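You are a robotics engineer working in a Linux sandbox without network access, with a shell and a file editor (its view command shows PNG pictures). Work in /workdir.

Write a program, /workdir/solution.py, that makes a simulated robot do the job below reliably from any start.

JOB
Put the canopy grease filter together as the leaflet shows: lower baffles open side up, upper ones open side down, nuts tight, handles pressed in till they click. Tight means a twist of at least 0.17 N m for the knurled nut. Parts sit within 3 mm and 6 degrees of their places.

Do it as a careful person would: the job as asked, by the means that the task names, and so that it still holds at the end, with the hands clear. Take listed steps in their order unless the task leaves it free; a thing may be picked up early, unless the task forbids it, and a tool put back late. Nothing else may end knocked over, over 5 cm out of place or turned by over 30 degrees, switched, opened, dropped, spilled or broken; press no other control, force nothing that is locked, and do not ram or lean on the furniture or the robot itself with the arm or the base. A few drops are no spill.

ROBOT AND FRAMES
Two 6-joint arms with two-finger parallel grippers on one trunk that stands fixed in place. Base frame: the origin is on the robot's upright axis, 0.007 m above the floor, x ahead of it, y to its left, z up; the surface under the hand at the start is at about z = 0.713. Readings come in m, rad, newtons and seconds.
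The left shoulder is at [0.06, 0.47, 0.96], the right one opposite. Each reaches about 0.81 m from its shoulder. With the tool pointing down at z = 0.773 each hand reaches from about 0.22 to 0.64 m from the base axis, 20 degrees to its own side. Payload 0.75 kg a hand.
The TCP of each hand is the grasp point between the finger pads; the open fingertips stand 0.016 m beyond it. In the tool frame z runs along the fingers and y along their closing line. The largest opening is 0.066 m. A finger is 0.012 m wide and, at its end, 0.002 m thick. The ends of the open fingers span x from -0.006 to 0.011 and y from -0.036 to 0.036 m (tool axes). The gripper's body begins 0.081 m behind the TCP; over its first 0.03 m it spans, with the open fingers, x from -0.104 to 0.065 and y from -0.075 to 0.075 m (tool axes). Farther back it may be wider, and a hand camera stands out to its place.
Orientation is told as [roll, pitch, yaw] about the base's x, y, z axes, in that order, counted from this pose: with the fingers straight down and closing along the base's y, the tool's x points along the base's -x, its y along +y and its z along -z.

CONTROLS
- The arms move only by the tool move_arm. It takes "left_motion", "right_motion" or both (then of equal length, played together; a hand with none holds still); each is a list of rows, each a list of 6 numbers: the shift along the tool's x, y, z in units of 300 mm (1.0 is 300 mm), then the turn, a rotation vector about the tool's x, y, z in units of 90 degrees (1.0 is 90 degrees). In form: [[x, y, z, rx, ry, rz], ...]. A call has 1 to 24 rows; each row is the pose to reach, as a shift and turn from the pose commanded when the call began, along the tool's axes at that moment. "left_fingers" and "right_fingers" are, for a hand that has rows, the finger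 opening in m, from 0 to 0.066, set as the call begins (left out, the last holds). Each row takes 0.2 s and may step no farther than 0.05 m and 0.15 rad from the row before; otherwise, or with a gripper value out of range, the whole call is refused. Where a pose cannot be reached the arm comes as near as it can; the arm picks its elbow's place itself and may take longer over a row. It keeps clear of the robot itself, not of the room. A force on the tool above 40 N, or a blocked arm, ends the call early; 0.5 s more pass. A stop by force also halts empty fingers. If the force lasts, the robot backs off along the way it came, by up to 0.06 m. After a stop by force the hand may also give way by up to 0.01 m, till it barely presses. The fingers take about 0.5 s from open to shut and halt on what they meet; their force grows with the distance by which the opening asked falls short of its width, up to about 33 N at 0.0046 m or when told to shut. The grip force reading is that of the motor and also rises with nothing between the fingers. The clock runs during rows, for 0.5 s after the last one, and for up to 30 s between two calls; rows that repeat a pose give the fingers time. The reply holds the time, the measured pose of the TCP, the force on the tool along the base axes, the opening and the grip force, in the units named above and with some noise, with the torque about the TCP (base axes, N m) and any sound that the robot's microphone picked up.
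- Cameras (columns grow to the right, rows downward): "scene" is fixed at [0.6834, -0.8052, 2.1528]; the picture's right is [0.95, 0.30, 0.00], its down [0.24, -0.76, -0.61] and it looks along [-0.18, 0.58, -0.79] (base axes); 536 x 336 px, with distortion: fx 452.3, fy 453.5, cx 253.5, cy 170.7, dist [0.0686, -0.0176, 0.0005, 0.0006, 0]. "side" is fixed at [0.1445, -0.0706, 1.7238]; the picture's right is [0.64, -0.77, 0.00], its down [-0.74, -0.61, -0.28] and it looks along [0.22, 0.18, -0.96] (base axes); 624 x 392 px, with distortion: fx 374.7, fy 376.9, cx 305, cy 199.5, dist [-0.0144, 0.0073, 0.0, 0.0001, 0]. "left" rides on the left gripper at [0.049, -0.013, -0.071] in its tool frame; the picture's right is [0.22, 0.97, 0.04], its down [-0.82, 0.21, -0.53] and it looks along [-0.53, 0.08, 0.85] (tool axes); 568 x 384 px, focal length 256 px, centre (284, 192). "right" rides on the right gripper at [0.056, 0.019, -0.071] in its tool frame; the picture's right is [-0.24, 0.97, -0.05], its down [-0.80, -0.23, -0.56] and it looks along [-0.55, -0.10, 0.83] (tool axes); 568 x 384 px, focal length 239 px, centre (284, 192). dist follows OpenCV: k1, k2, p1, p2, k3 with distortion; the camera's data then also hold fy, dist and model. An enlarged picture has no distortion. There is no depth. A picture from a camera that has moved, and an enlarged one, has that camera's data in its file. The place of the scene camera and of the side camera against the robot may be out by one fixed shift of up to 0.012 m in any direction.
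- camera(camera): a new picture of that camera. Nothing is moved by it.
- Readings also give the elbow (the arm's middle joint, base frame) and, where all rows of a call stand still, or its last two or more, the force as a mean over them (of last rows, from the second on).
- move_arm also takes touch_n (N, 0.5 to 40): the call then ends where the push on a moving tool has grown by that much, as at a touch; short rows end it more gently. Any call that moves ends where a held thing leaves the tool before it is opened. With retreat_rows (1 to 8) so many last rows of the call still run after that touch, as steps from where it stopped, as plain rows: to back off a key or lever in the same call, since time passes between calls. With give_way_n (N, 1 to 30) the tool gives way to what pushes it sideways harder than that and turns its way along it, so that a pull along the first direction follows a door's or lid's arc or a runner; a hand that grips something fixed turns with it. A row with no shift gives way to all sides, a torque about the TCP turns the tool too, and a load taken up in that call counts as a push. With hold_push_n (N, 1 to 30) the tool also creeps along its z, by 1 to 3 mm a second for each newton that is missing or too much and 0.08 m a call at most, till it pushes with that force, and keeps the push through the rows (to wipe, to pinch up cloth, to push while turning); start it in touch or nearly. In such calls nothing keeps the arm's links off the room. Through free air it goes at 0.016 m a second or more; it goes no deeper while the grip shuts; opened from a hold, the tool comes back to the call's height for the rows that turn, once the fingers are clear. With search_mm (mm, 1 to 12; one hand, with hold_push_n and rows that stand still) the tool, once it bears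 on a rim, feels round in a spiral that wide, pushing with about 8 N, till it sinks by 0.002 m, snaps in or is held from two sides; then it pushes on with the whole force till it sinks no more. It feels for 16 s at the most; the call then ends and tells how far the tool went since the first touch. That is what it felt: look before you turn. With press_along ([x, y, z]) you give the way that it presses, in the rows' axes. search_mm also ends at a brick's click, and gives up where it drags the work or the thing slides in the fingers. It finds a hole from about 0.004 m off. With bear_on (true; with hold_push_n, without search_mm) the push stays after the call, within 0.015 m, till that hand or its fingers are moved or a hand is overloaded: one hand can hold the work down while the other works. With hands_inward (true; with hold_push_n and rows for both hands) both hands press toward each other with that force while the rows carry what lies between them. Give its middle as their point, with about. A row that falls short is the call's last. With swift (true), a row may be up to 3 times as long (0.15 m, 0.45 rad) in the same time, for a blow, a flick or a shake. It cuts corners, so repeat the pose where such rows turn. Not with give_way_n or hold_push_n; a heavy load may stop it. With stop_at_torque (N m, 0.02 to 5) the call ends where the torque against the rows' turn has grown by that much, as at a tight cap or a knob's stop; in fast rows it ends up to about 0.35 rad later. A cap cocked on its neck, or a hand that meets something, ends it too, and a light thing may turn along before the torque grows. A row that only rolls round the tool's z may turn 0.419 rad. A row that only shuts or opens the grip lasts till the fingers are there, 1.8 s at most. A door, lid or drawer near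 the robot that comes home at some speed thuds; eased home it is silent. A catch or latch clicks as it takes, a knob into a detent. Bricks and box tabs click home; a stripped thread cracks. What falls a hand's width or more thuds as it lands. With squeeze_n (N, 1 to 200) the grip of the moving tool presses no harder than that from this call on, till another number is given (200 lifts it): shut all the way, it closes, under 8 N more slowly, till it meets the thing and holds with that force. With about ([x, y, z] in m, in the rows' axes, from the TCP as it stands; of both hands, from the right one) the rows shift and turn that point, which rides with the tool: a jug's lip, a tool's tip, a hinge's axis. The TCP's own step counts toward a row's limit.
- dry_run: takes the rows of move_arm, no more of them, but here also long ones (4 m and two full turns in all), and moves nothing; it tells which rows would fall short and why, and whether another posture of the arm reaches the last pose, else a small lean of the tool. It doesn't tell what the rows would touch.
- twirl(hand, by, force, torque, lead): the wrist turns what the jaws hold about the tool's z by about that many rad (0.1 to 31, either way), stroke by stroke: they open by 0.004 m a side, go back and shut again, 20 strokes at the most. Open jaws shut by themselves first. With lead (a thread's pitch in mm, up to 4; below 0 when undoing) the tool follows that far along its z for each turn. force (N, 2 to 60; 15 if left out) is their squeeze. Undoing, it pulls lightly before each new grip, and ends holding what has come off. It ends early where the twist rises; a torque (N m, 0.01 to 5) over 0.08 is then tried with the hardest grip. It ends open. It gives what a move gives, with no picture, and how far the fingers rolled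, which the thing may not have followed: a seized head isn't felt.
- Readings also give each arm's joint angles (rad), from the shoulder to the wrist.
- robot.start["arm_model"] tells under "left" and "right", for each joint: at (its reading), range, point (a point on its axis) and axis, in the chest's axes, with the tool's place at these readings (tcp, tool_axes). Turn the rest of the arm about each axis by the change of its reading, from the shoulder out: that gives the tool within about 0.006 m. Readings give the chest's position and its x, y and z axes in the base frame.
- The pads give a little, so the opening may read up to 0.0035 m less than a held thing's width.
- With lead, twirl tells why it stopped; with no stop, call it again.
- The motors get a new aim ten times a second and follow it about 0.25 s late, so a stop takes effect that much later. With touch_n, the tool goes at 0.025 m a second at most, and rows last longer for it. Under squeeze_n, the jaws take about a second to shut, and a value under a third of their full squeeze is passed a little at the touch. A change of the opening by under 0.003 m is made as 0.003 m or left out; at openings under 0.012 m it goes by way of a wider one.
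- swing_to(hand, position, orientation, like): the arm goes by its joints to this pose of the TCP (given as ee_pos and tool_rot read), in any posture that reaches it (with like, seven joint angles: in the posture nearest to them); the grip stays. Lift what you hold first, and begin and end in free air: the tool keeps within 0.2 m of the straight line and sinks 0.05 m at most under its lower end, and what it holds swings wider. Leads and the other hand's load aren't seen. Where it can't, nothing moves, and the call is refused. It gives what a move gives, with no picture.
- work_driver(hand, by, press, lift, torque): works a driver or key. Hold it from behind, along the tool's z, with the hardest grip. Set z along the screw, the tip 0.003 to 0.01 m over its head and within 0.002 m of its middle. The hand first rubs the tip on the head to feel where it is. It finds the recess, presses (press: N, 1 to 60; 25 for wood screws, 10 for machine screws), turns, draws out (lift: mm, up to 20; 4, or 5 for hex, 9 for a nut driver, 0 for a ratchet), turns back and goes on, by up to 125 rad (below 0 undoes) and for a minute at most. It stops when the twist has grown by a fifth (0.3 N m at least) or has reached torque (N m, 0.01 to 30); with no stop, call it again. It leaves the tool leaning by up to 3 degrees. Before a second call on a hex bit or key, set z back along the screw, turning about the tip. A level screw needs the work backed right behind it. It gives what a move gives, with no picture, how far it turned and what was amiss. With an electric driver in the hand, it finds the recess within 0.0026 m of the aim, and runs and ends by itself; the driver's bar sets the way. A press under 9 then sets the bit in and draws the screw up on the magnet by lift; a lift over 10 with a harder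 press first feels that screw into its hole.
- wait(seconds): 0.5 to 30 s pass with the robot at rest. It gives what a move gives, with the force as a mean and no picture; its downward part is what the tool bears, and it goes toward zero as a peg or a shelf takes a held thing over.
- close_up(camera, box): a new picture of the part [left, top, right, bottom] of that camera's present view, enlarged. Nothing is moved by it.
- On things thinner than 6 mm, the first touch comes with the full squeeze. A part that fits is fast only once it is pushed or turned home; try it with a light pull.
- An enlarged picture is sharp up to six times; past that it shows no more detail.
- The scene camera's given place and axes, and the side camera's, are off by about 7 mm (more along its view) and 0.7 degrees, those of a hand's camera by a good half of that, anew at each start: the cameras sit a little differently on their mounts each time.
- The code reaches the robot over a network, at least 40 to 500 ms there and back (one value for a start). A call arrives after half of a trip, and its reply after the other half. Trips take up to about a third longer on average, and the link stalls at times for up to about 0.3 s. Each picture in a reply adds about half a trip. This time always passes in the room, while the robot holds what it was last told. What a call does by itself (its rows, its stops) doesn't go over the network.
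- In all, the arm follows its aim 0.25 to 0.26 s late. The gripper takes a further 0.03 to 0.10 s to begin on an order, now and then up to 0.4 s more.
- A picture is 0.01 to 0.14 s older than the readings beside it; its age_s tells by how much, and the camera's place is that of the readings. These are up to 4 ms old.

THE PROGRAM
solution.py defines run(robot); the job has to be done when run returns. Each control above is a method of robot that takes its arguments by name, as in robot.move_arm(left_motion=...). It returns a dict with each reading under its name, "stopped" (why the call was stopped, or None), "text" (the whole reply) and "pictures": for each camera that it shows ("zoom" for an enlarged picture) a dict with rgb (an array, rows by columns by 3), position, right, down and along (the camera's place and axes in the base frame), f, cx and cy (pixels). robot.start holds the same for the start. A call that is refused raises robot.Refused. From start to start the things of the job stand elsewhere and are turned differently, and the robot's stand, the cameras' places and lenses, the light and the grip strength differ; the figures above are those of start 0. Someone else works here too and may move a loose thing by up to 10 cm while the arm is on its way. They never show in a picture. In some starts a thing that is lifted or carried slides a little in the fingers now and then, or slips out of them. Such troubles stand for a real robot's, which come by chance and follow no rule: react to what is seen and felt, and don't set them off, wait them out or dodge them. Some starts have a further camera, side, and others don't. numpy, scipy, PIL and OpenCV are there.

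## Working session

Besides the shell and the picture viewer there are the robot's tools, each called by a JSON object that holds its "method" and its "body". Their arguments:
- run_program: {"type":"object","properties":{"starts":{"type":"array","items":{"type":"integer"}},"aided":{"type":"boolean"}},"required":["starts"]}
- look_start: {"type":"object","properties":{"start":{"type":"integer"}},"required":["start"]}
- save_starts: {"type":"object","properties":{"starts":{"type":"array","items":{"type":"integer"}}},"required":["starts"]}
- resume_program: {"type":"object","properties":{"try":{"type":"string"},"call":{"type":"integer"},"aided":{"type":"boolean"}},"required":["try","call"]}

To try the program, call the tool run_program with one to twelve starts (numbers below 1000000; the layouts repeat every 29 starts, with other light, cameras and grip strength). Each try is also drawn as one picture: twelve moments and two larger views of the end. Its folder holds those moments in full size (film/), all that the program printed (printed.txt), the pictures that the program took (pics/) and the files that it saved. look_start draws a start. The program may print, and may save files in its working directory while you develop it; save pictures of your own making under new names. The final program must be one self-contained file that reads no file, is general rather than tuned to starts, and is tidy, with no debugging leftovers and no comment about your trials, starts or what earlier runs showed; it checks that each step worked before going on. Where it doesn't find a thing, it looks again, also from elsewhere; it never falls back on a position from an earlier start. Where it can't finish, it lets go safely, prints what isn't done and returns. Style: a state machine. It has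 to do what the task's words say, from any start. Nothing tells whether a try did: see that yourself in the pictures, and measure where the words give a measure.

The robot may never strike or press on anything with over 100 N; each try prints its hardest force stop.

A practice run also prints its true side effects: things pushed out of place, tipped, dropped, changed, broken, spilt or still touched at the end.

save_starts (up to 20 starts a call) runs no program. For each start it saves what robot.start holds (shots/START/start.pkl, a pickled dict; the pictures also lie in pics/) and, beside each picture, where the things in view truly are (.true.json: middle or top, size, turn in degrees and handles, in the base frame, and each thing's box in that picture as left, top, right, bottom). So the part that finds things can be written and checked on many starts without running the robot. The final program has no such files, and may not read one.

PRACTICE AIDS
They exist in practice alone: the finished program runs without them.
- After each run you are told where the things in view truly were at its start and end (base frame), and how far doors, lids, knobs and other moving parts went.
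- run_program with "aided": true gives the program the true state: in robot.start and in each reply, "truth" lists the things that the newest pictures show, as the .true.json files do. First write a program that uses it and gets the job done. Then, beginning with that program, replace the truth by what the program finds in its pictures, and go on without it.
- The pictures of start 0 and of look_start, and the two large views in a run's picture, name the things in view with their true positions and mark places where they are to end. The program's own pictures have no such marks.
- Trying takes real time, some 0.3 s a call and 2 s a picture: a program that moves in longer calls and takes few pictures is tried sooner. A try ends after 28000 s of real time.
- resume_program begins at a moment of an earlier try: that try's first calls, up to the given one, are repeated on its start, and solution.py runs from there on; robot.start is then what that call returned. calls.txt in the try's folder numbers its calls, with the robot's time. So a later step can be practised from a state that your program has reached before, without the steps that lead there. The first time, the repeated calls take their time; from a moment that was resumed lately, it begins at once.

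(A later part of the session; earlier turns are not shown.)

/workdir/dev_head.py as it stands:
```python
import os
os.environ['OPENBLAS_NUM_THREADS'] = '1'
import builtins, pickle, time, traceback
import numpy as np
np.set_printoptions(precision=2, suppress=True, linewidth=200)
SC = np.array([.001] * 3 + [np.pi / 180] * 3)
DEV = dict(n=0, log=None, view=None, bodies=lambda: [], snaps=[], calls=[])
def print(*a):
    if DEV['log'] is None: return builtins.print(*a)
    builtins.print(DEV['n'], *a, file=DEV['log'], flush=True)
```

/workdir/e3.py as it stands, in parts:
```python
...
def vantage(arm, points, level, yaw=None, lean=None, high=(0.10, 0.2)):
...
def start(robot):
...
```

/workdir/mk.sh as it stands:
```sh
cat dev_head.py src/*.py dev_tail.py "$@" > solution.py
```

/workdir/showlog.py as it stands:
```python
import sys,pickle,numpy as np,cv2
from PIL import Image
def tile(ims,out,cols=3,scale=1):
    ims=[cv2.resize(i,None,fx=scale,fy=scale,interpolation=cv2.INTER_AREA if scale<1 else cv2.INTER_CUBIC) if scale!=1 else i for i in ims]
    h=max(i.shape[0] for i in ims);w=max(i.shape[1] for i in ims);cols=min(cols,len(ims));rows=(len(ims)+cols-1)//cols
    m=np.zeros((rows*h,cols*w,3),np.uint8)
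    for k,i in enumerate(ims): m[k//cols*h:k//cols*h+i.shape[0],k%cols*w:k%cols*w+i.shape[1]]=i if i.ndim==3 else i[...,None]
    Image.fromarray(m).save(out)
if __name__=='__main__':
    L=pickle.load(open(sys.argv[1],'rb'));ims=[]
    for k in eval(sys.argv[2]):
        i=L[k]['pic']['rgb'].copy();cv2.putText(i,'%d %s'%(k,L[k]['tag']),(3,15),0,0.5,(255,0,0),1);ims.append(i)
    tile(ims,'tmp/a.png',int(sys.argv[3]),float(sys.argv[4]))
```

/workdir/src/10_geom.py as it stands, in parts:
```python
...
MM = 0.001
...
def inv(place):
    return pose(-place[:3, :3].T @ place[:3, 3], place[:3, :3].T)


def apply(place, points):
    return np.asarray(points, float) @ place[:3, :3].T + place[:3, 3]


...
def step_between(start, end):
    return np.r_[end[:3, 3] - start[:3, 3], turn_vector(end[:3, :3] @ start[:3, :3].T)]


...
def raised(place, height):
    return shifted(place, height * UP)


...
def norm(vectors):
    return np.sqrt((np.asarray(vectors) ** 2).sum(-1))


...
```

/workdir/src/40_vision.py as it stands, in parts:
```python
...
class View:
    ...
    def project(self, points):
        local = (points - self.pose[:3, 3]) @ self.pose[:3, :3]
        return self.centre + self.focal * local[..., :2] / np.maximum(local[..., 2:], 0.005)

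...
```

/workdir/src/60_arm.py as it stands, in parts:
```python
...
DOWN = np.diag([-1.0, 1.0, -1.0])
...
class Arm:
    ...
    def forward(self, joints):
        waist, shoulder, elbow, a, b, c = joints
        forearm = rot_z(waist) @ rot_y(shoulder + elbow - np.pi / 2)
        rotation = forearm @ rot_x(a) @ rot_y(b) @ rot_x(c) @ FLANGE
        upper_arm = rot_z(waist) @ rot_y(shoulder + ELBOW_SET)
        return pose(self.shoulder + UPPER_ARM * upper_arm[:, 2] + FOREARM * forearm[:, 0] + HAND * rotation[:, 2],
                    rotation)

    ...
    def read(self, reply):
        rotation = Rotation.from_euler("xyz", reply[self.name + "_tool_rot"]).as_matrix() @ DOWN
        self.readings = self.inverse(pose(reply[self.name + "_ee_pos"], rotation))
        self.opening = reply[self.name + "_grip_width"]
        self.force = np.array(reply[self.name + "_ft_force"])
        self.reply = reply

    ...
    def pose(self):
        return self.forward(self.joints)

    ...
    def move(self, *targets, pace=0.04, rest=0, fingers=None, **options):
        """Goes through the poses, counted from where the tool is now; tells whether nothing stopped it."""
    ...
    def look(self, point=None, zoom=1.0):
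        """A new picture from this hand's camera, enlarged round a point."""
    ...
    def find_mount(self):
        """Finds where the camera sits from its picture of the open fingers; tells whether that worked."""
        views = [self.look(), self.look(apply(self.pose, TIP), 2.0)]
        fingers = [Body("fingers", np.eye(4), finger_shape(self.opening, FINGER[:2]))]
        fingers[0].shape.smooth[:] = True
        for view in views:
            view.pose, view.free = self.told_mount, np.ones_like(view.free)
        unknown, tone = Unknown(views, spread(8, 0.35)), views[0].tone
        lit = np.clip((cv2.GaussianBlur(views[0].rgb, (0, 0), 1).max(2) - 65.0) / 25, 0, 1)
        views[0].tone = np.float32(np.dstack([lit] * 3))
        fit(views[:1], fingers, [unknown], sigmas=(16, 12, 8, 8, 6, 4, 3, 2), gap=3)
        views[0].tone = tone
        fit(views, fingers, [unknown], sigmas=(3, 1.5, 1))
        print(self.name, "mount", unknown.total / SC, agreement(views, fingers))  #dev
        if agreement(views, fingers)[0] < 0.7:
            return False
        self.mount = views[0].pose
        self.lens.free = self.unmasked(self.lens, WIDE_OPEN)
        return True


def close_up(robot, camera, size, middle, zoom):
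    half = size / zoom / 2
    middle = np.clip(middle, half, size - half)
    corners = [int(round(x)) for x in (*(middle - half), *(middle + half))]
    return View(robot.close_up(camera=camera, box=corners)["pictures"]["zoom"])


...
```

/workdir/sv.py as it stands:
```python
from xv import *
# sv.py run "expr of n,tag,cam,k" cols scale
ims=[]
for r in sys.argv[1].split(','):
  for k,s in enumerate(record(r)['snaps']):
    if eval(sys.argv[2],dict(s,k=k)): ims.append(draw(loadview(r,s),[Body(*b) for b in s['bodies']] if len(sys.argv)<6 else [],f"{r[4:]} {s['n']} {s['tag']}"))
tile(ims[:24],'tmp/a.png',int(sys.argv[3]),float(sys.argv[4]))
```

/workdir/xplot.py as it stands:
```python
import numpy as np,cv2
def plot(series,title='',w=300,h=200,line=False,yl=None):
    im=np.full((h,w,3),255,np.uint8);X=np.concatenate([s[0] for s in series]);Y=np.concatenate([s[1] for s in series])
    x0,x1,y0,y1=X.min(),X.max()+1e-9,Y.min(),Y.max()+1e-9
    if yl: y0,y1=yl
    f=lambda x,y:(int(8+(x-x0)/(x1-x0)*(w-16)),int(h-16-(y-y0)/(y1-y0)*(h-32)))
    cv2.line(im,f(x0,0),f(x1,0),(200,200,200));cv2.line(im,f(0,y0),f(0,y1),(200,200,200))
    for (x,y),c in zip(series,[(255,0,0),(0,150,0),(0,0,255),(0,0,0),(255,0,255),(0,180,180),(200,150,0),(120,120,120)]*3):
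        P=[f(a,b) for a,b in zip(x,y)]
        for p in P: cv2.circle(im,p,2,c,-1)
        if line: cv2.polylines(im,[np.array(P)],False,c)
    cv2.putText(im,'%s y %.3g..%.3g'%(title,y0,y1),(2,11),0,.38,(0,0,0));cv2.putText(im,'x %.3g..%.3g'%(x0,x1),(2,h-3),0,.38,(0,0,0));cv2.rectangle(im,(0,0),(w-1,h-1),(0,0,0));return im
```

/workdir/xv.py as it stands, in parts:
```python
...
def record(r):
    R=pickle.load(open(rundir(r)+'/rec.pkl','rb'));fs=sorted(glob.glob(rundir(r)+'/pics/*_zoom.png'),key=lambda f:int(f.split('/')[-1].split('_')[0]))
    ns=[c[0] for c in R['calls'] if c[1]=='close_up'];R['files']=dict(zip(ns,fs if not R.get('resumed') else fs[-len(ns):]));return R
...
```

View /workdir/tmp/a.png

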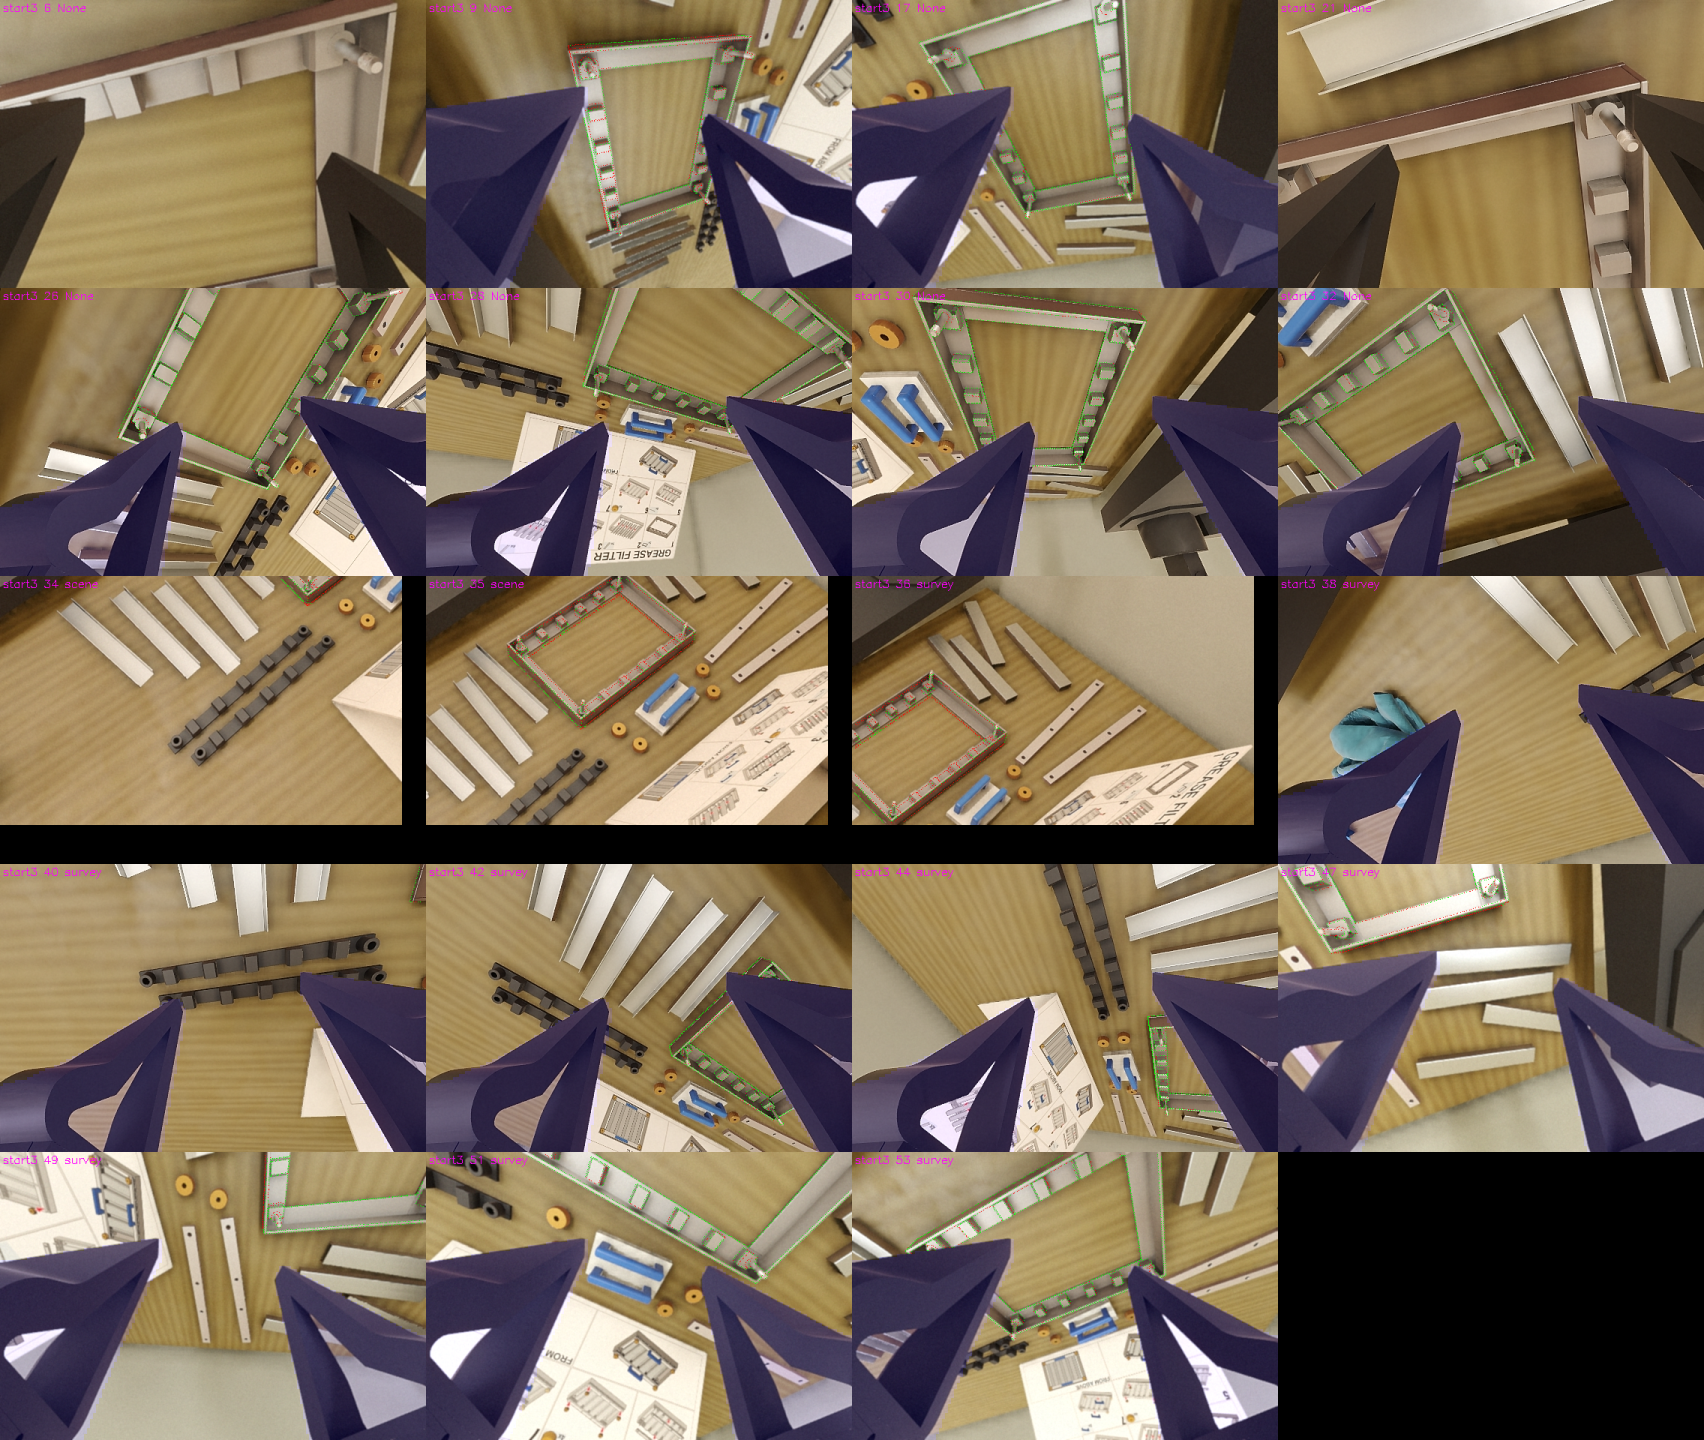

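```bash
cd /workdir && cat > e4.py <<'E'
def main(robot):
    S = int(os.getcwd().split('start')[-1])
    L, R, fr, park, lens = start(robot); z = fr.pose[2, 3]; data = DEV['data'] = dict(servo=[], frame=fr.pose, arms=[(a.offsets, a.mount) for a in (L, R)])
    DEV['tag'] = 'scene'
    for x, y in [(.42, .18)] + [(x, y) for x in (.36, .6) for y in (-.25, 0, .25, .5)]:
        p = np.array([x, y, z]); close_up(robot, 'scene', lens.size, lens.project(p), norm(p - lens.pose[:3, 3]) / lens.focal / (1.0 * MM))
    DEV['tag'] = 'survey'
    for arm, spots in ((R, [(.38, -.2), (.55, -.12), (.58, .05)]), (L, [(.38, .47), (.6, .45), (.6, .2)])):
        for x, y in spots:
            pts = np.array([(x + a, y + b, z) for a in (-.1, -.04, .04, .1) for b in (-.12, -.04, .04, .12)])
            arm.move(vantage(arm, pts, z, high=(.12, .22)), rest=1); arm.look()
        if arm is R: arm.move(park[arm])
    T = pose(apply(fr.pose, [-.03, .05, .09]), DOWN); L.move(raised(T, .04), T, rest=1)
    j = S % 6; q = L.readings.copy(); log = []
    for d in [.02] + [.001] * 25 + [-.001 * (2 if j == 1 else 1)] * 30 + [0] * 5 + [.003] * 12:
        q2 = q + d * np.eye(6)[j]; st = step_between(np.eye(4), inv(L.forward(q)) @ L.forward(q2)); q = q2
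        L.read(robot.move_arm(left_motion=[(st / np.repeat([.3, np.pi / 2], 3)).tolist()])); log.append((q, L.readings))
    data['servo'] = np.array(log)
E
sed -i 's/if agreement(views, fingers)\[0\] < 0.7:/if agreement(views, fingers)[0] < 0.62:/' src/60_arm.py; sh mk.sh e3.py e4.py
```

```text
(no output)
```

{"method": "run_program", "body": {"starts": [0,1,2,3,4,5,6,7,8,9]}}

```text
start 0: the program ran to its end; ended at 129 s after 129 calls; force stops 0; side effects: none; picture: runs/011_start0/film.png
truly, at the start (base frame, m): 
truly, at the end (base frame, m): 
calls 129 real 108 cpu 2

start 1: the program ran to its end; ended at 157 s after 129 calls; force stops 0; side effects: none; picture: runs/011_start1/film.png
truly, at the start (base frame, m): 
truly, at the end (base frame, m): 
calls 129 real 124 cpu 2

start 2: the program ran to its end; ended at 141 s after 129 calls; force stops 0; side effects: none; picture: runs/011_start2/film.png
truly, at the start (base frame, m): 
truly, at the end (base frame, m): 
calls 129 real 115 cpu 2

start 3: the program ran to its end; ended at 132 s after 129 calls; force stops 0; side effects: none; picture: runs/011_start3/film.png
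truly, at the start (base frame, m): 
truly, at the end (base frame, m): 
calls 129 real 108 cpu 2

start 4: the program ran to its end; ended at 146 s after 129 calls; force stops 0; side effects: none; picture: runs/011_start4/film.png
truly, at the start (base frame, m): 
truly, at the end (base frame, m): 
calls 129 real 117 cpu 2

start 5: the program ran to its end; ended at 139 s after 129 calls; force stops 0; side effects: none; picture: runs/011_start5/film.png
truly, at the start (base frame, m): 
truly, at the end (base frame, m): 
calls 129 real 113 cpu 2

start 6: the program ran to its end; ended at 151 s after 129 calls; force stops 0; side effects: none; picture: runs/011_start6/film.png
truly, at the start (base frame, m): 
truly, at the end (base frame, m): 
calls 129 real 121 cpu 2

start 7: the program ran to its end; ended at 128 s after 129 calls; force stops 0; side effects: none; picture: runs/011_start7/film.png
truly, at the start (base frame, m): 
truly, at the end (base frame, m): 
calls 129 real 105 cpu 2

start 8: the program ran to its end; ended at 147 s after 129 calls; force stops 0; side effects: none; picture: runs/011_start8/film.png
truly, at the start (base frame, m): 
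truly, at the end (base frame, m): 
calls 129 real 115 cpu 2

start 9: the program ran to its end; ended at 148 s after 129 calls; force stops 0; side effects: none; picture: runs/011_start9/film.png
truly, at the start (base frame, m): 
truly, at the end (base frame, m): 
calls 129 real 119 cpu 2
```

{"method": "run_program", "body": {"starts": [10,11,12,13,14,15,16,17,18,19]}}

```text
start 10: the program ran to its end; ended at 138 s after 129 calls; force stops 0; side effects: none; picture: runs/012_start10/film.png
truly, at the start (base frame, m): 
truly, at the end (base frame, m): 
calls 129 real 93 cpu 2

start 11: the program ran to its end; ended at 158 s after 129 calls; force stops 0; side effects: none; picture: runs/012_start11/film.png
truly, at the start (base frame, m): 
truly, at the end (base frame, m): 
calls 129 real 101 cpu 2

start 12: the program ran to its end; ended at 161 s after 129 calls; force stops 0; side effects: none; picture: runs/012_start12/film.png
truly, at the start (base frame, m): 
truly, at the end (base frame, m): 
calls 129 real 103 cpu 2

start 13: the program ran to its end; ended at 125 s after 129 calls; force stops 0; side effects: none; picture: runs/012_start13/film.png
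truly, at the start (base frame, m): 
truly, at the end (base frame, m): 
calls 129 real 86 cpu 2

start 14: the program ran to its end; ended at 155 s after 129 calls; force stops 0; side effects: none; picture: runs/012_start14/film.png
truly, at the start (base frame, m): 
truly, at the end (base frame, m): 
calls 129 real 101 cpu 2

start 15: the program ran to its end; ended at 164 s after 129 calls; force stops 0; side effects: none; picture: runs/012_start15/film.png
truly, at the start (base frame, m): 
truly, at the end (base frame, m): 
calls 129 real 104 cpu 2

start 16: the program ran to its end; ended at 145 s after 129 calls; force stops 0; side effects: none; picture: runs/012_start16/film.png
truly, at the start (base frame, m): 
truly, at the end (base frame, m): 
calls 129 real 95 cpu 2

start 17: the program ran to its end; ended at 139 s after 129 calls; force stops 0; side effects: none; picture: runs/012_start17/film.png
truly, at the start (base frame, m): 
truly, at the end (base frame, m): 
calls 129 real 93 cpu 2

start 18: the program ran to its end; ended at 124 s after 129 calls; force stops 0; side effects: none; picture: runs/012_start18/film.png
truly, at the start (base frame, m): 
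truly, at the end (base frame, m): 
calls 129 real 86 cpu 2

start 19: the program ran to its end; ended at 132 s after 129 calls; force stops 0; side effects: none; picture: runs/012_start19/film.png
truly, at the start (base frame, m): 
truly, at the end (base frame, m): 
calls 129 real 90 cpu 2
```

```bash
cd /workdir; for s in runs/01[12]_*; do echo $s $(grep " cal " $s/log.txt | awk '{print $4}' | sort | head -1) $(grep mount $s/log.txt | sed 's/.*float64(\(....\).*/\1/') $(grep offsets $s/log.txt | cut -d']' -f3); done; cat > t13.py <<'E'
from xv import *
from xplot import plot
ims=[]
for s in (0,1,2,3,4,5,8):
    A=record(f'011_start{s}')['data']['servo'];k=np.arange(len(A))
    for j in range(6): ims.append(plot([(k,(A[:,0,j]-A[0,0,j])*1e3),(k,(A[:,1,j]-A[0,0,j])*1e3)],f's{s} q{j+1}',line=True,h=140))
tile(ims,'tmp/a.png',6)
E
python3 t13.py
```

```text
runs/011_start0 0.75 0.79 0.80 [372.02 204.7 715.24
runs/011_start1 0.78 0.81 0.78 [419.07 159.78 716.54
runs/011_start2 0.76 0.82 0.81 [431.07 201.62 711.28
runs/011_start3 0.75 0.76 0.80 [364.57 194.02 714.67
runs/011_start4 0.75 0.77 0.76 [403.43 161.58 729.13
runs/011_start5 0.69 0.77 0.75 [477.18 215.47 729.74
runs/011_start6 0.76 0.80 0.81 [422.26 121.8 714.35
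runs/011_start7 0.76 0.85 0.80 [396.11 167.7 728.98
runs/011_start8 0.76 0.79 0.77 [452.27 179.64 725.79
runs/011_start9 0.57 0.74 0.75 [429.15 220.07 730.53
runs/012_start10 0.79 0.76 0.82 [441.02 190.38 723.19
runs/012_start11 0.76 0.83 0.73 [400.71 152.51 713.57
runs/012_start12 0.75 0.80 0.77 [425.14 218.57 713.16
runs/012_start13 0.78 0.78 0.74 [371.55 217.98 725.97
runs/012_start14 0.7 0.73 0.74 [422.02 174.22 718.07
runs/012_start15 0.78 0.82 0.66 [393.76 189.89 719.25
runs/012_start16 0.73 0.76 0.79 [390.41 194. 713.03
runs/012_start17 0.79 0.80 0.78 [359.95 202.77 729.33
runs/012_start18 0.74 0.77 0.74 [370.04 187.7 724.23
runs/012_start19 0.78 0.82 0.79 [384.26 184.04 724.7
```

View /workdir/tmp/a.png

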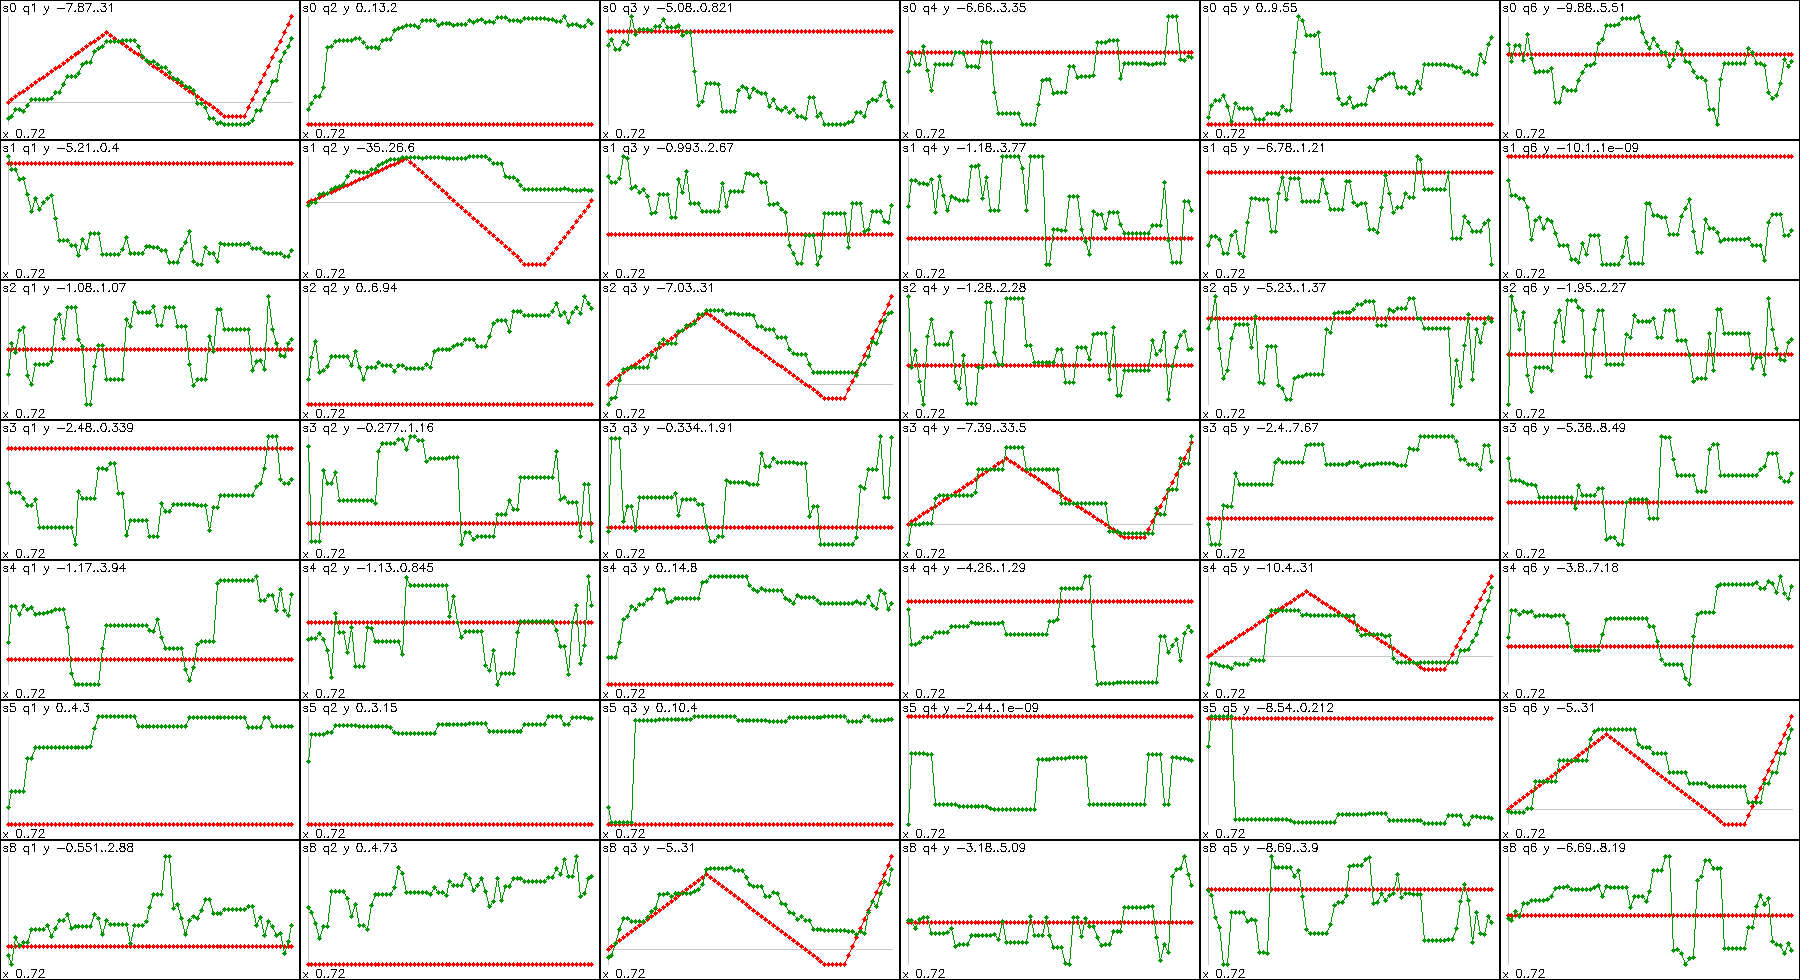

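```bash
cd /workdir && python3 sv.py 011_start4,011_start9,012_start11,012_start15 "k in (16,19,21,23)" 4 .8 x
```

```text
(no output)
```

View /workdir/tmp/a.png

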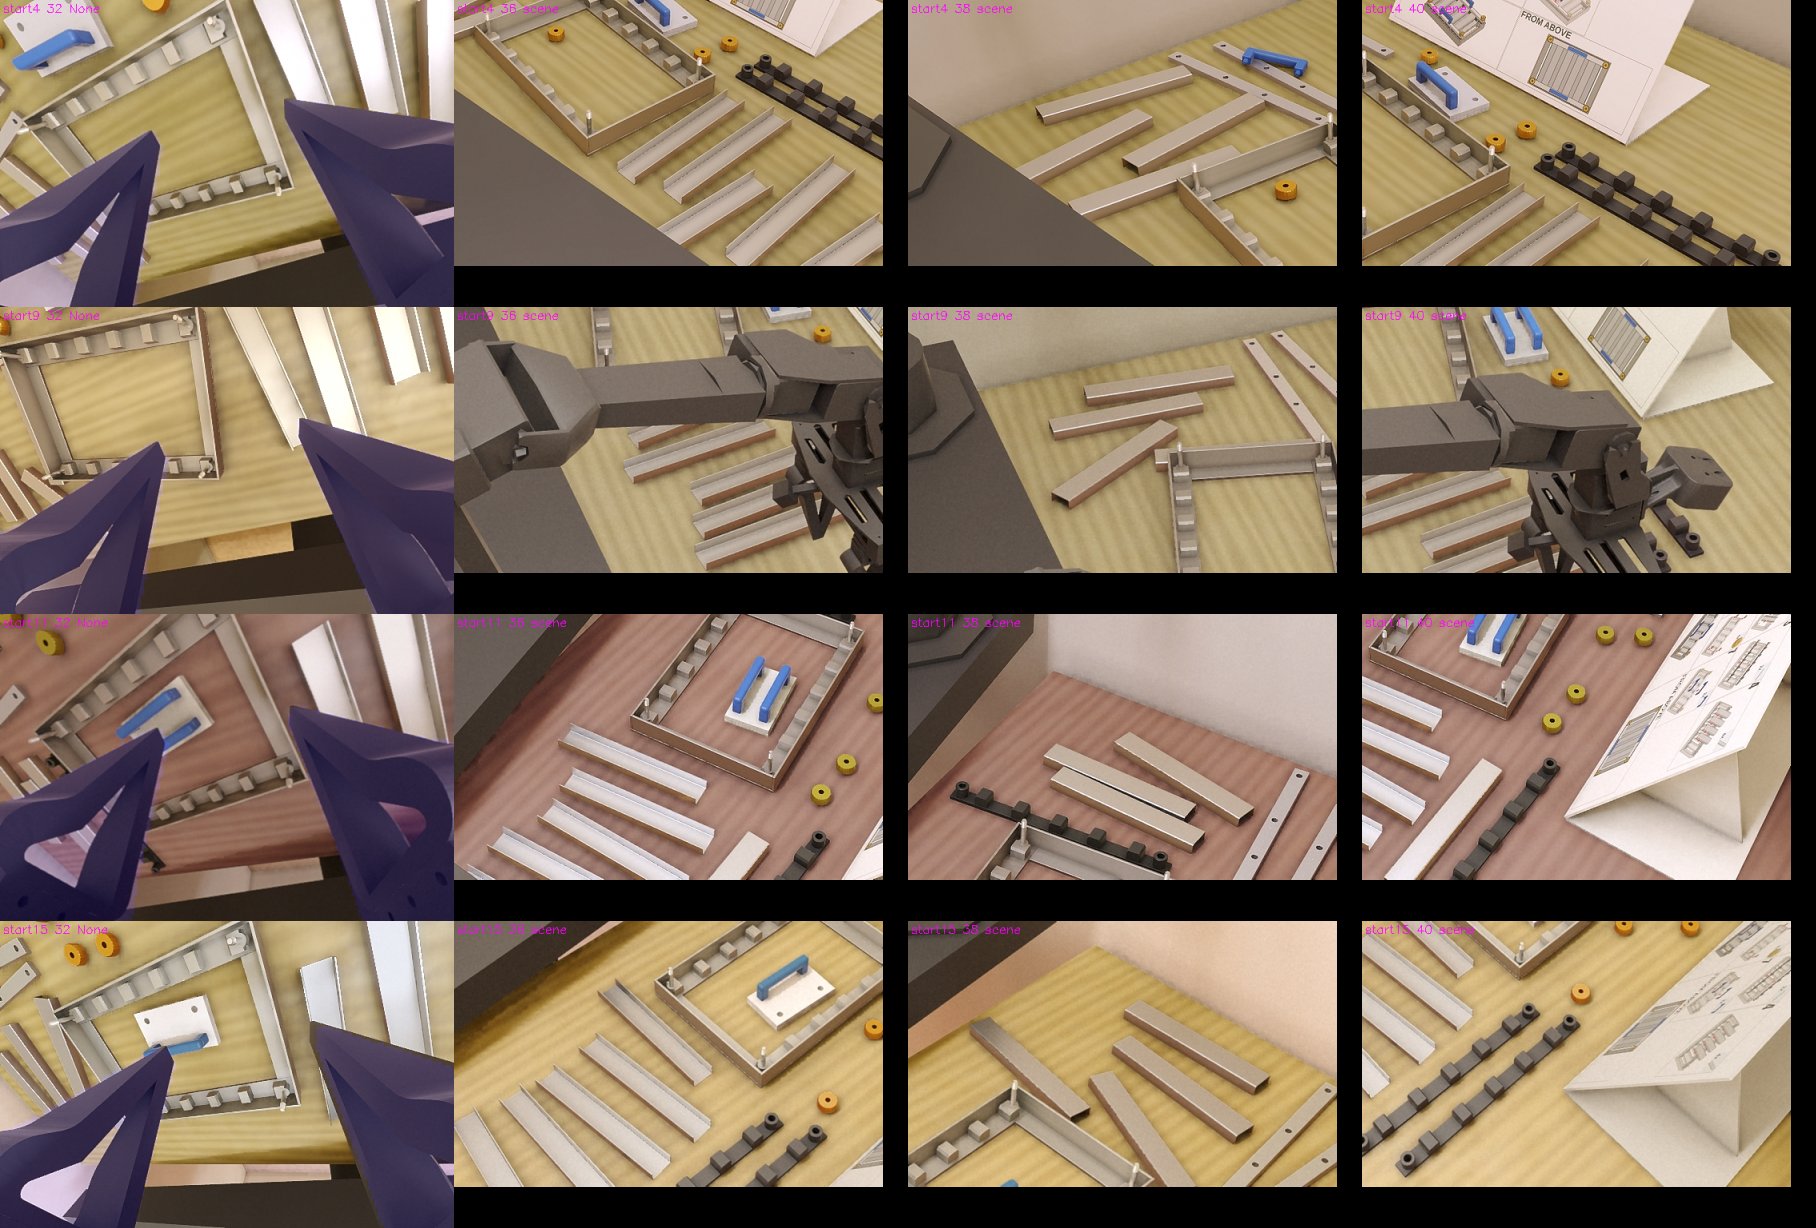

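```bash
cd /workdir && python3 - <<'E'
from showlog import *
ims=[]
for r in ('006_start1','006_start30'):
    L=pickle.load(open(f'runs/{r}/log.pkl','rb'));ims+=[L[k]['pic']['rgb'] for k in ((20,21,22) if r[-1]=='1' else (24,25,26))]
tile(ims,'tmp/a.png',3)
E
```

```text
(no output)
```

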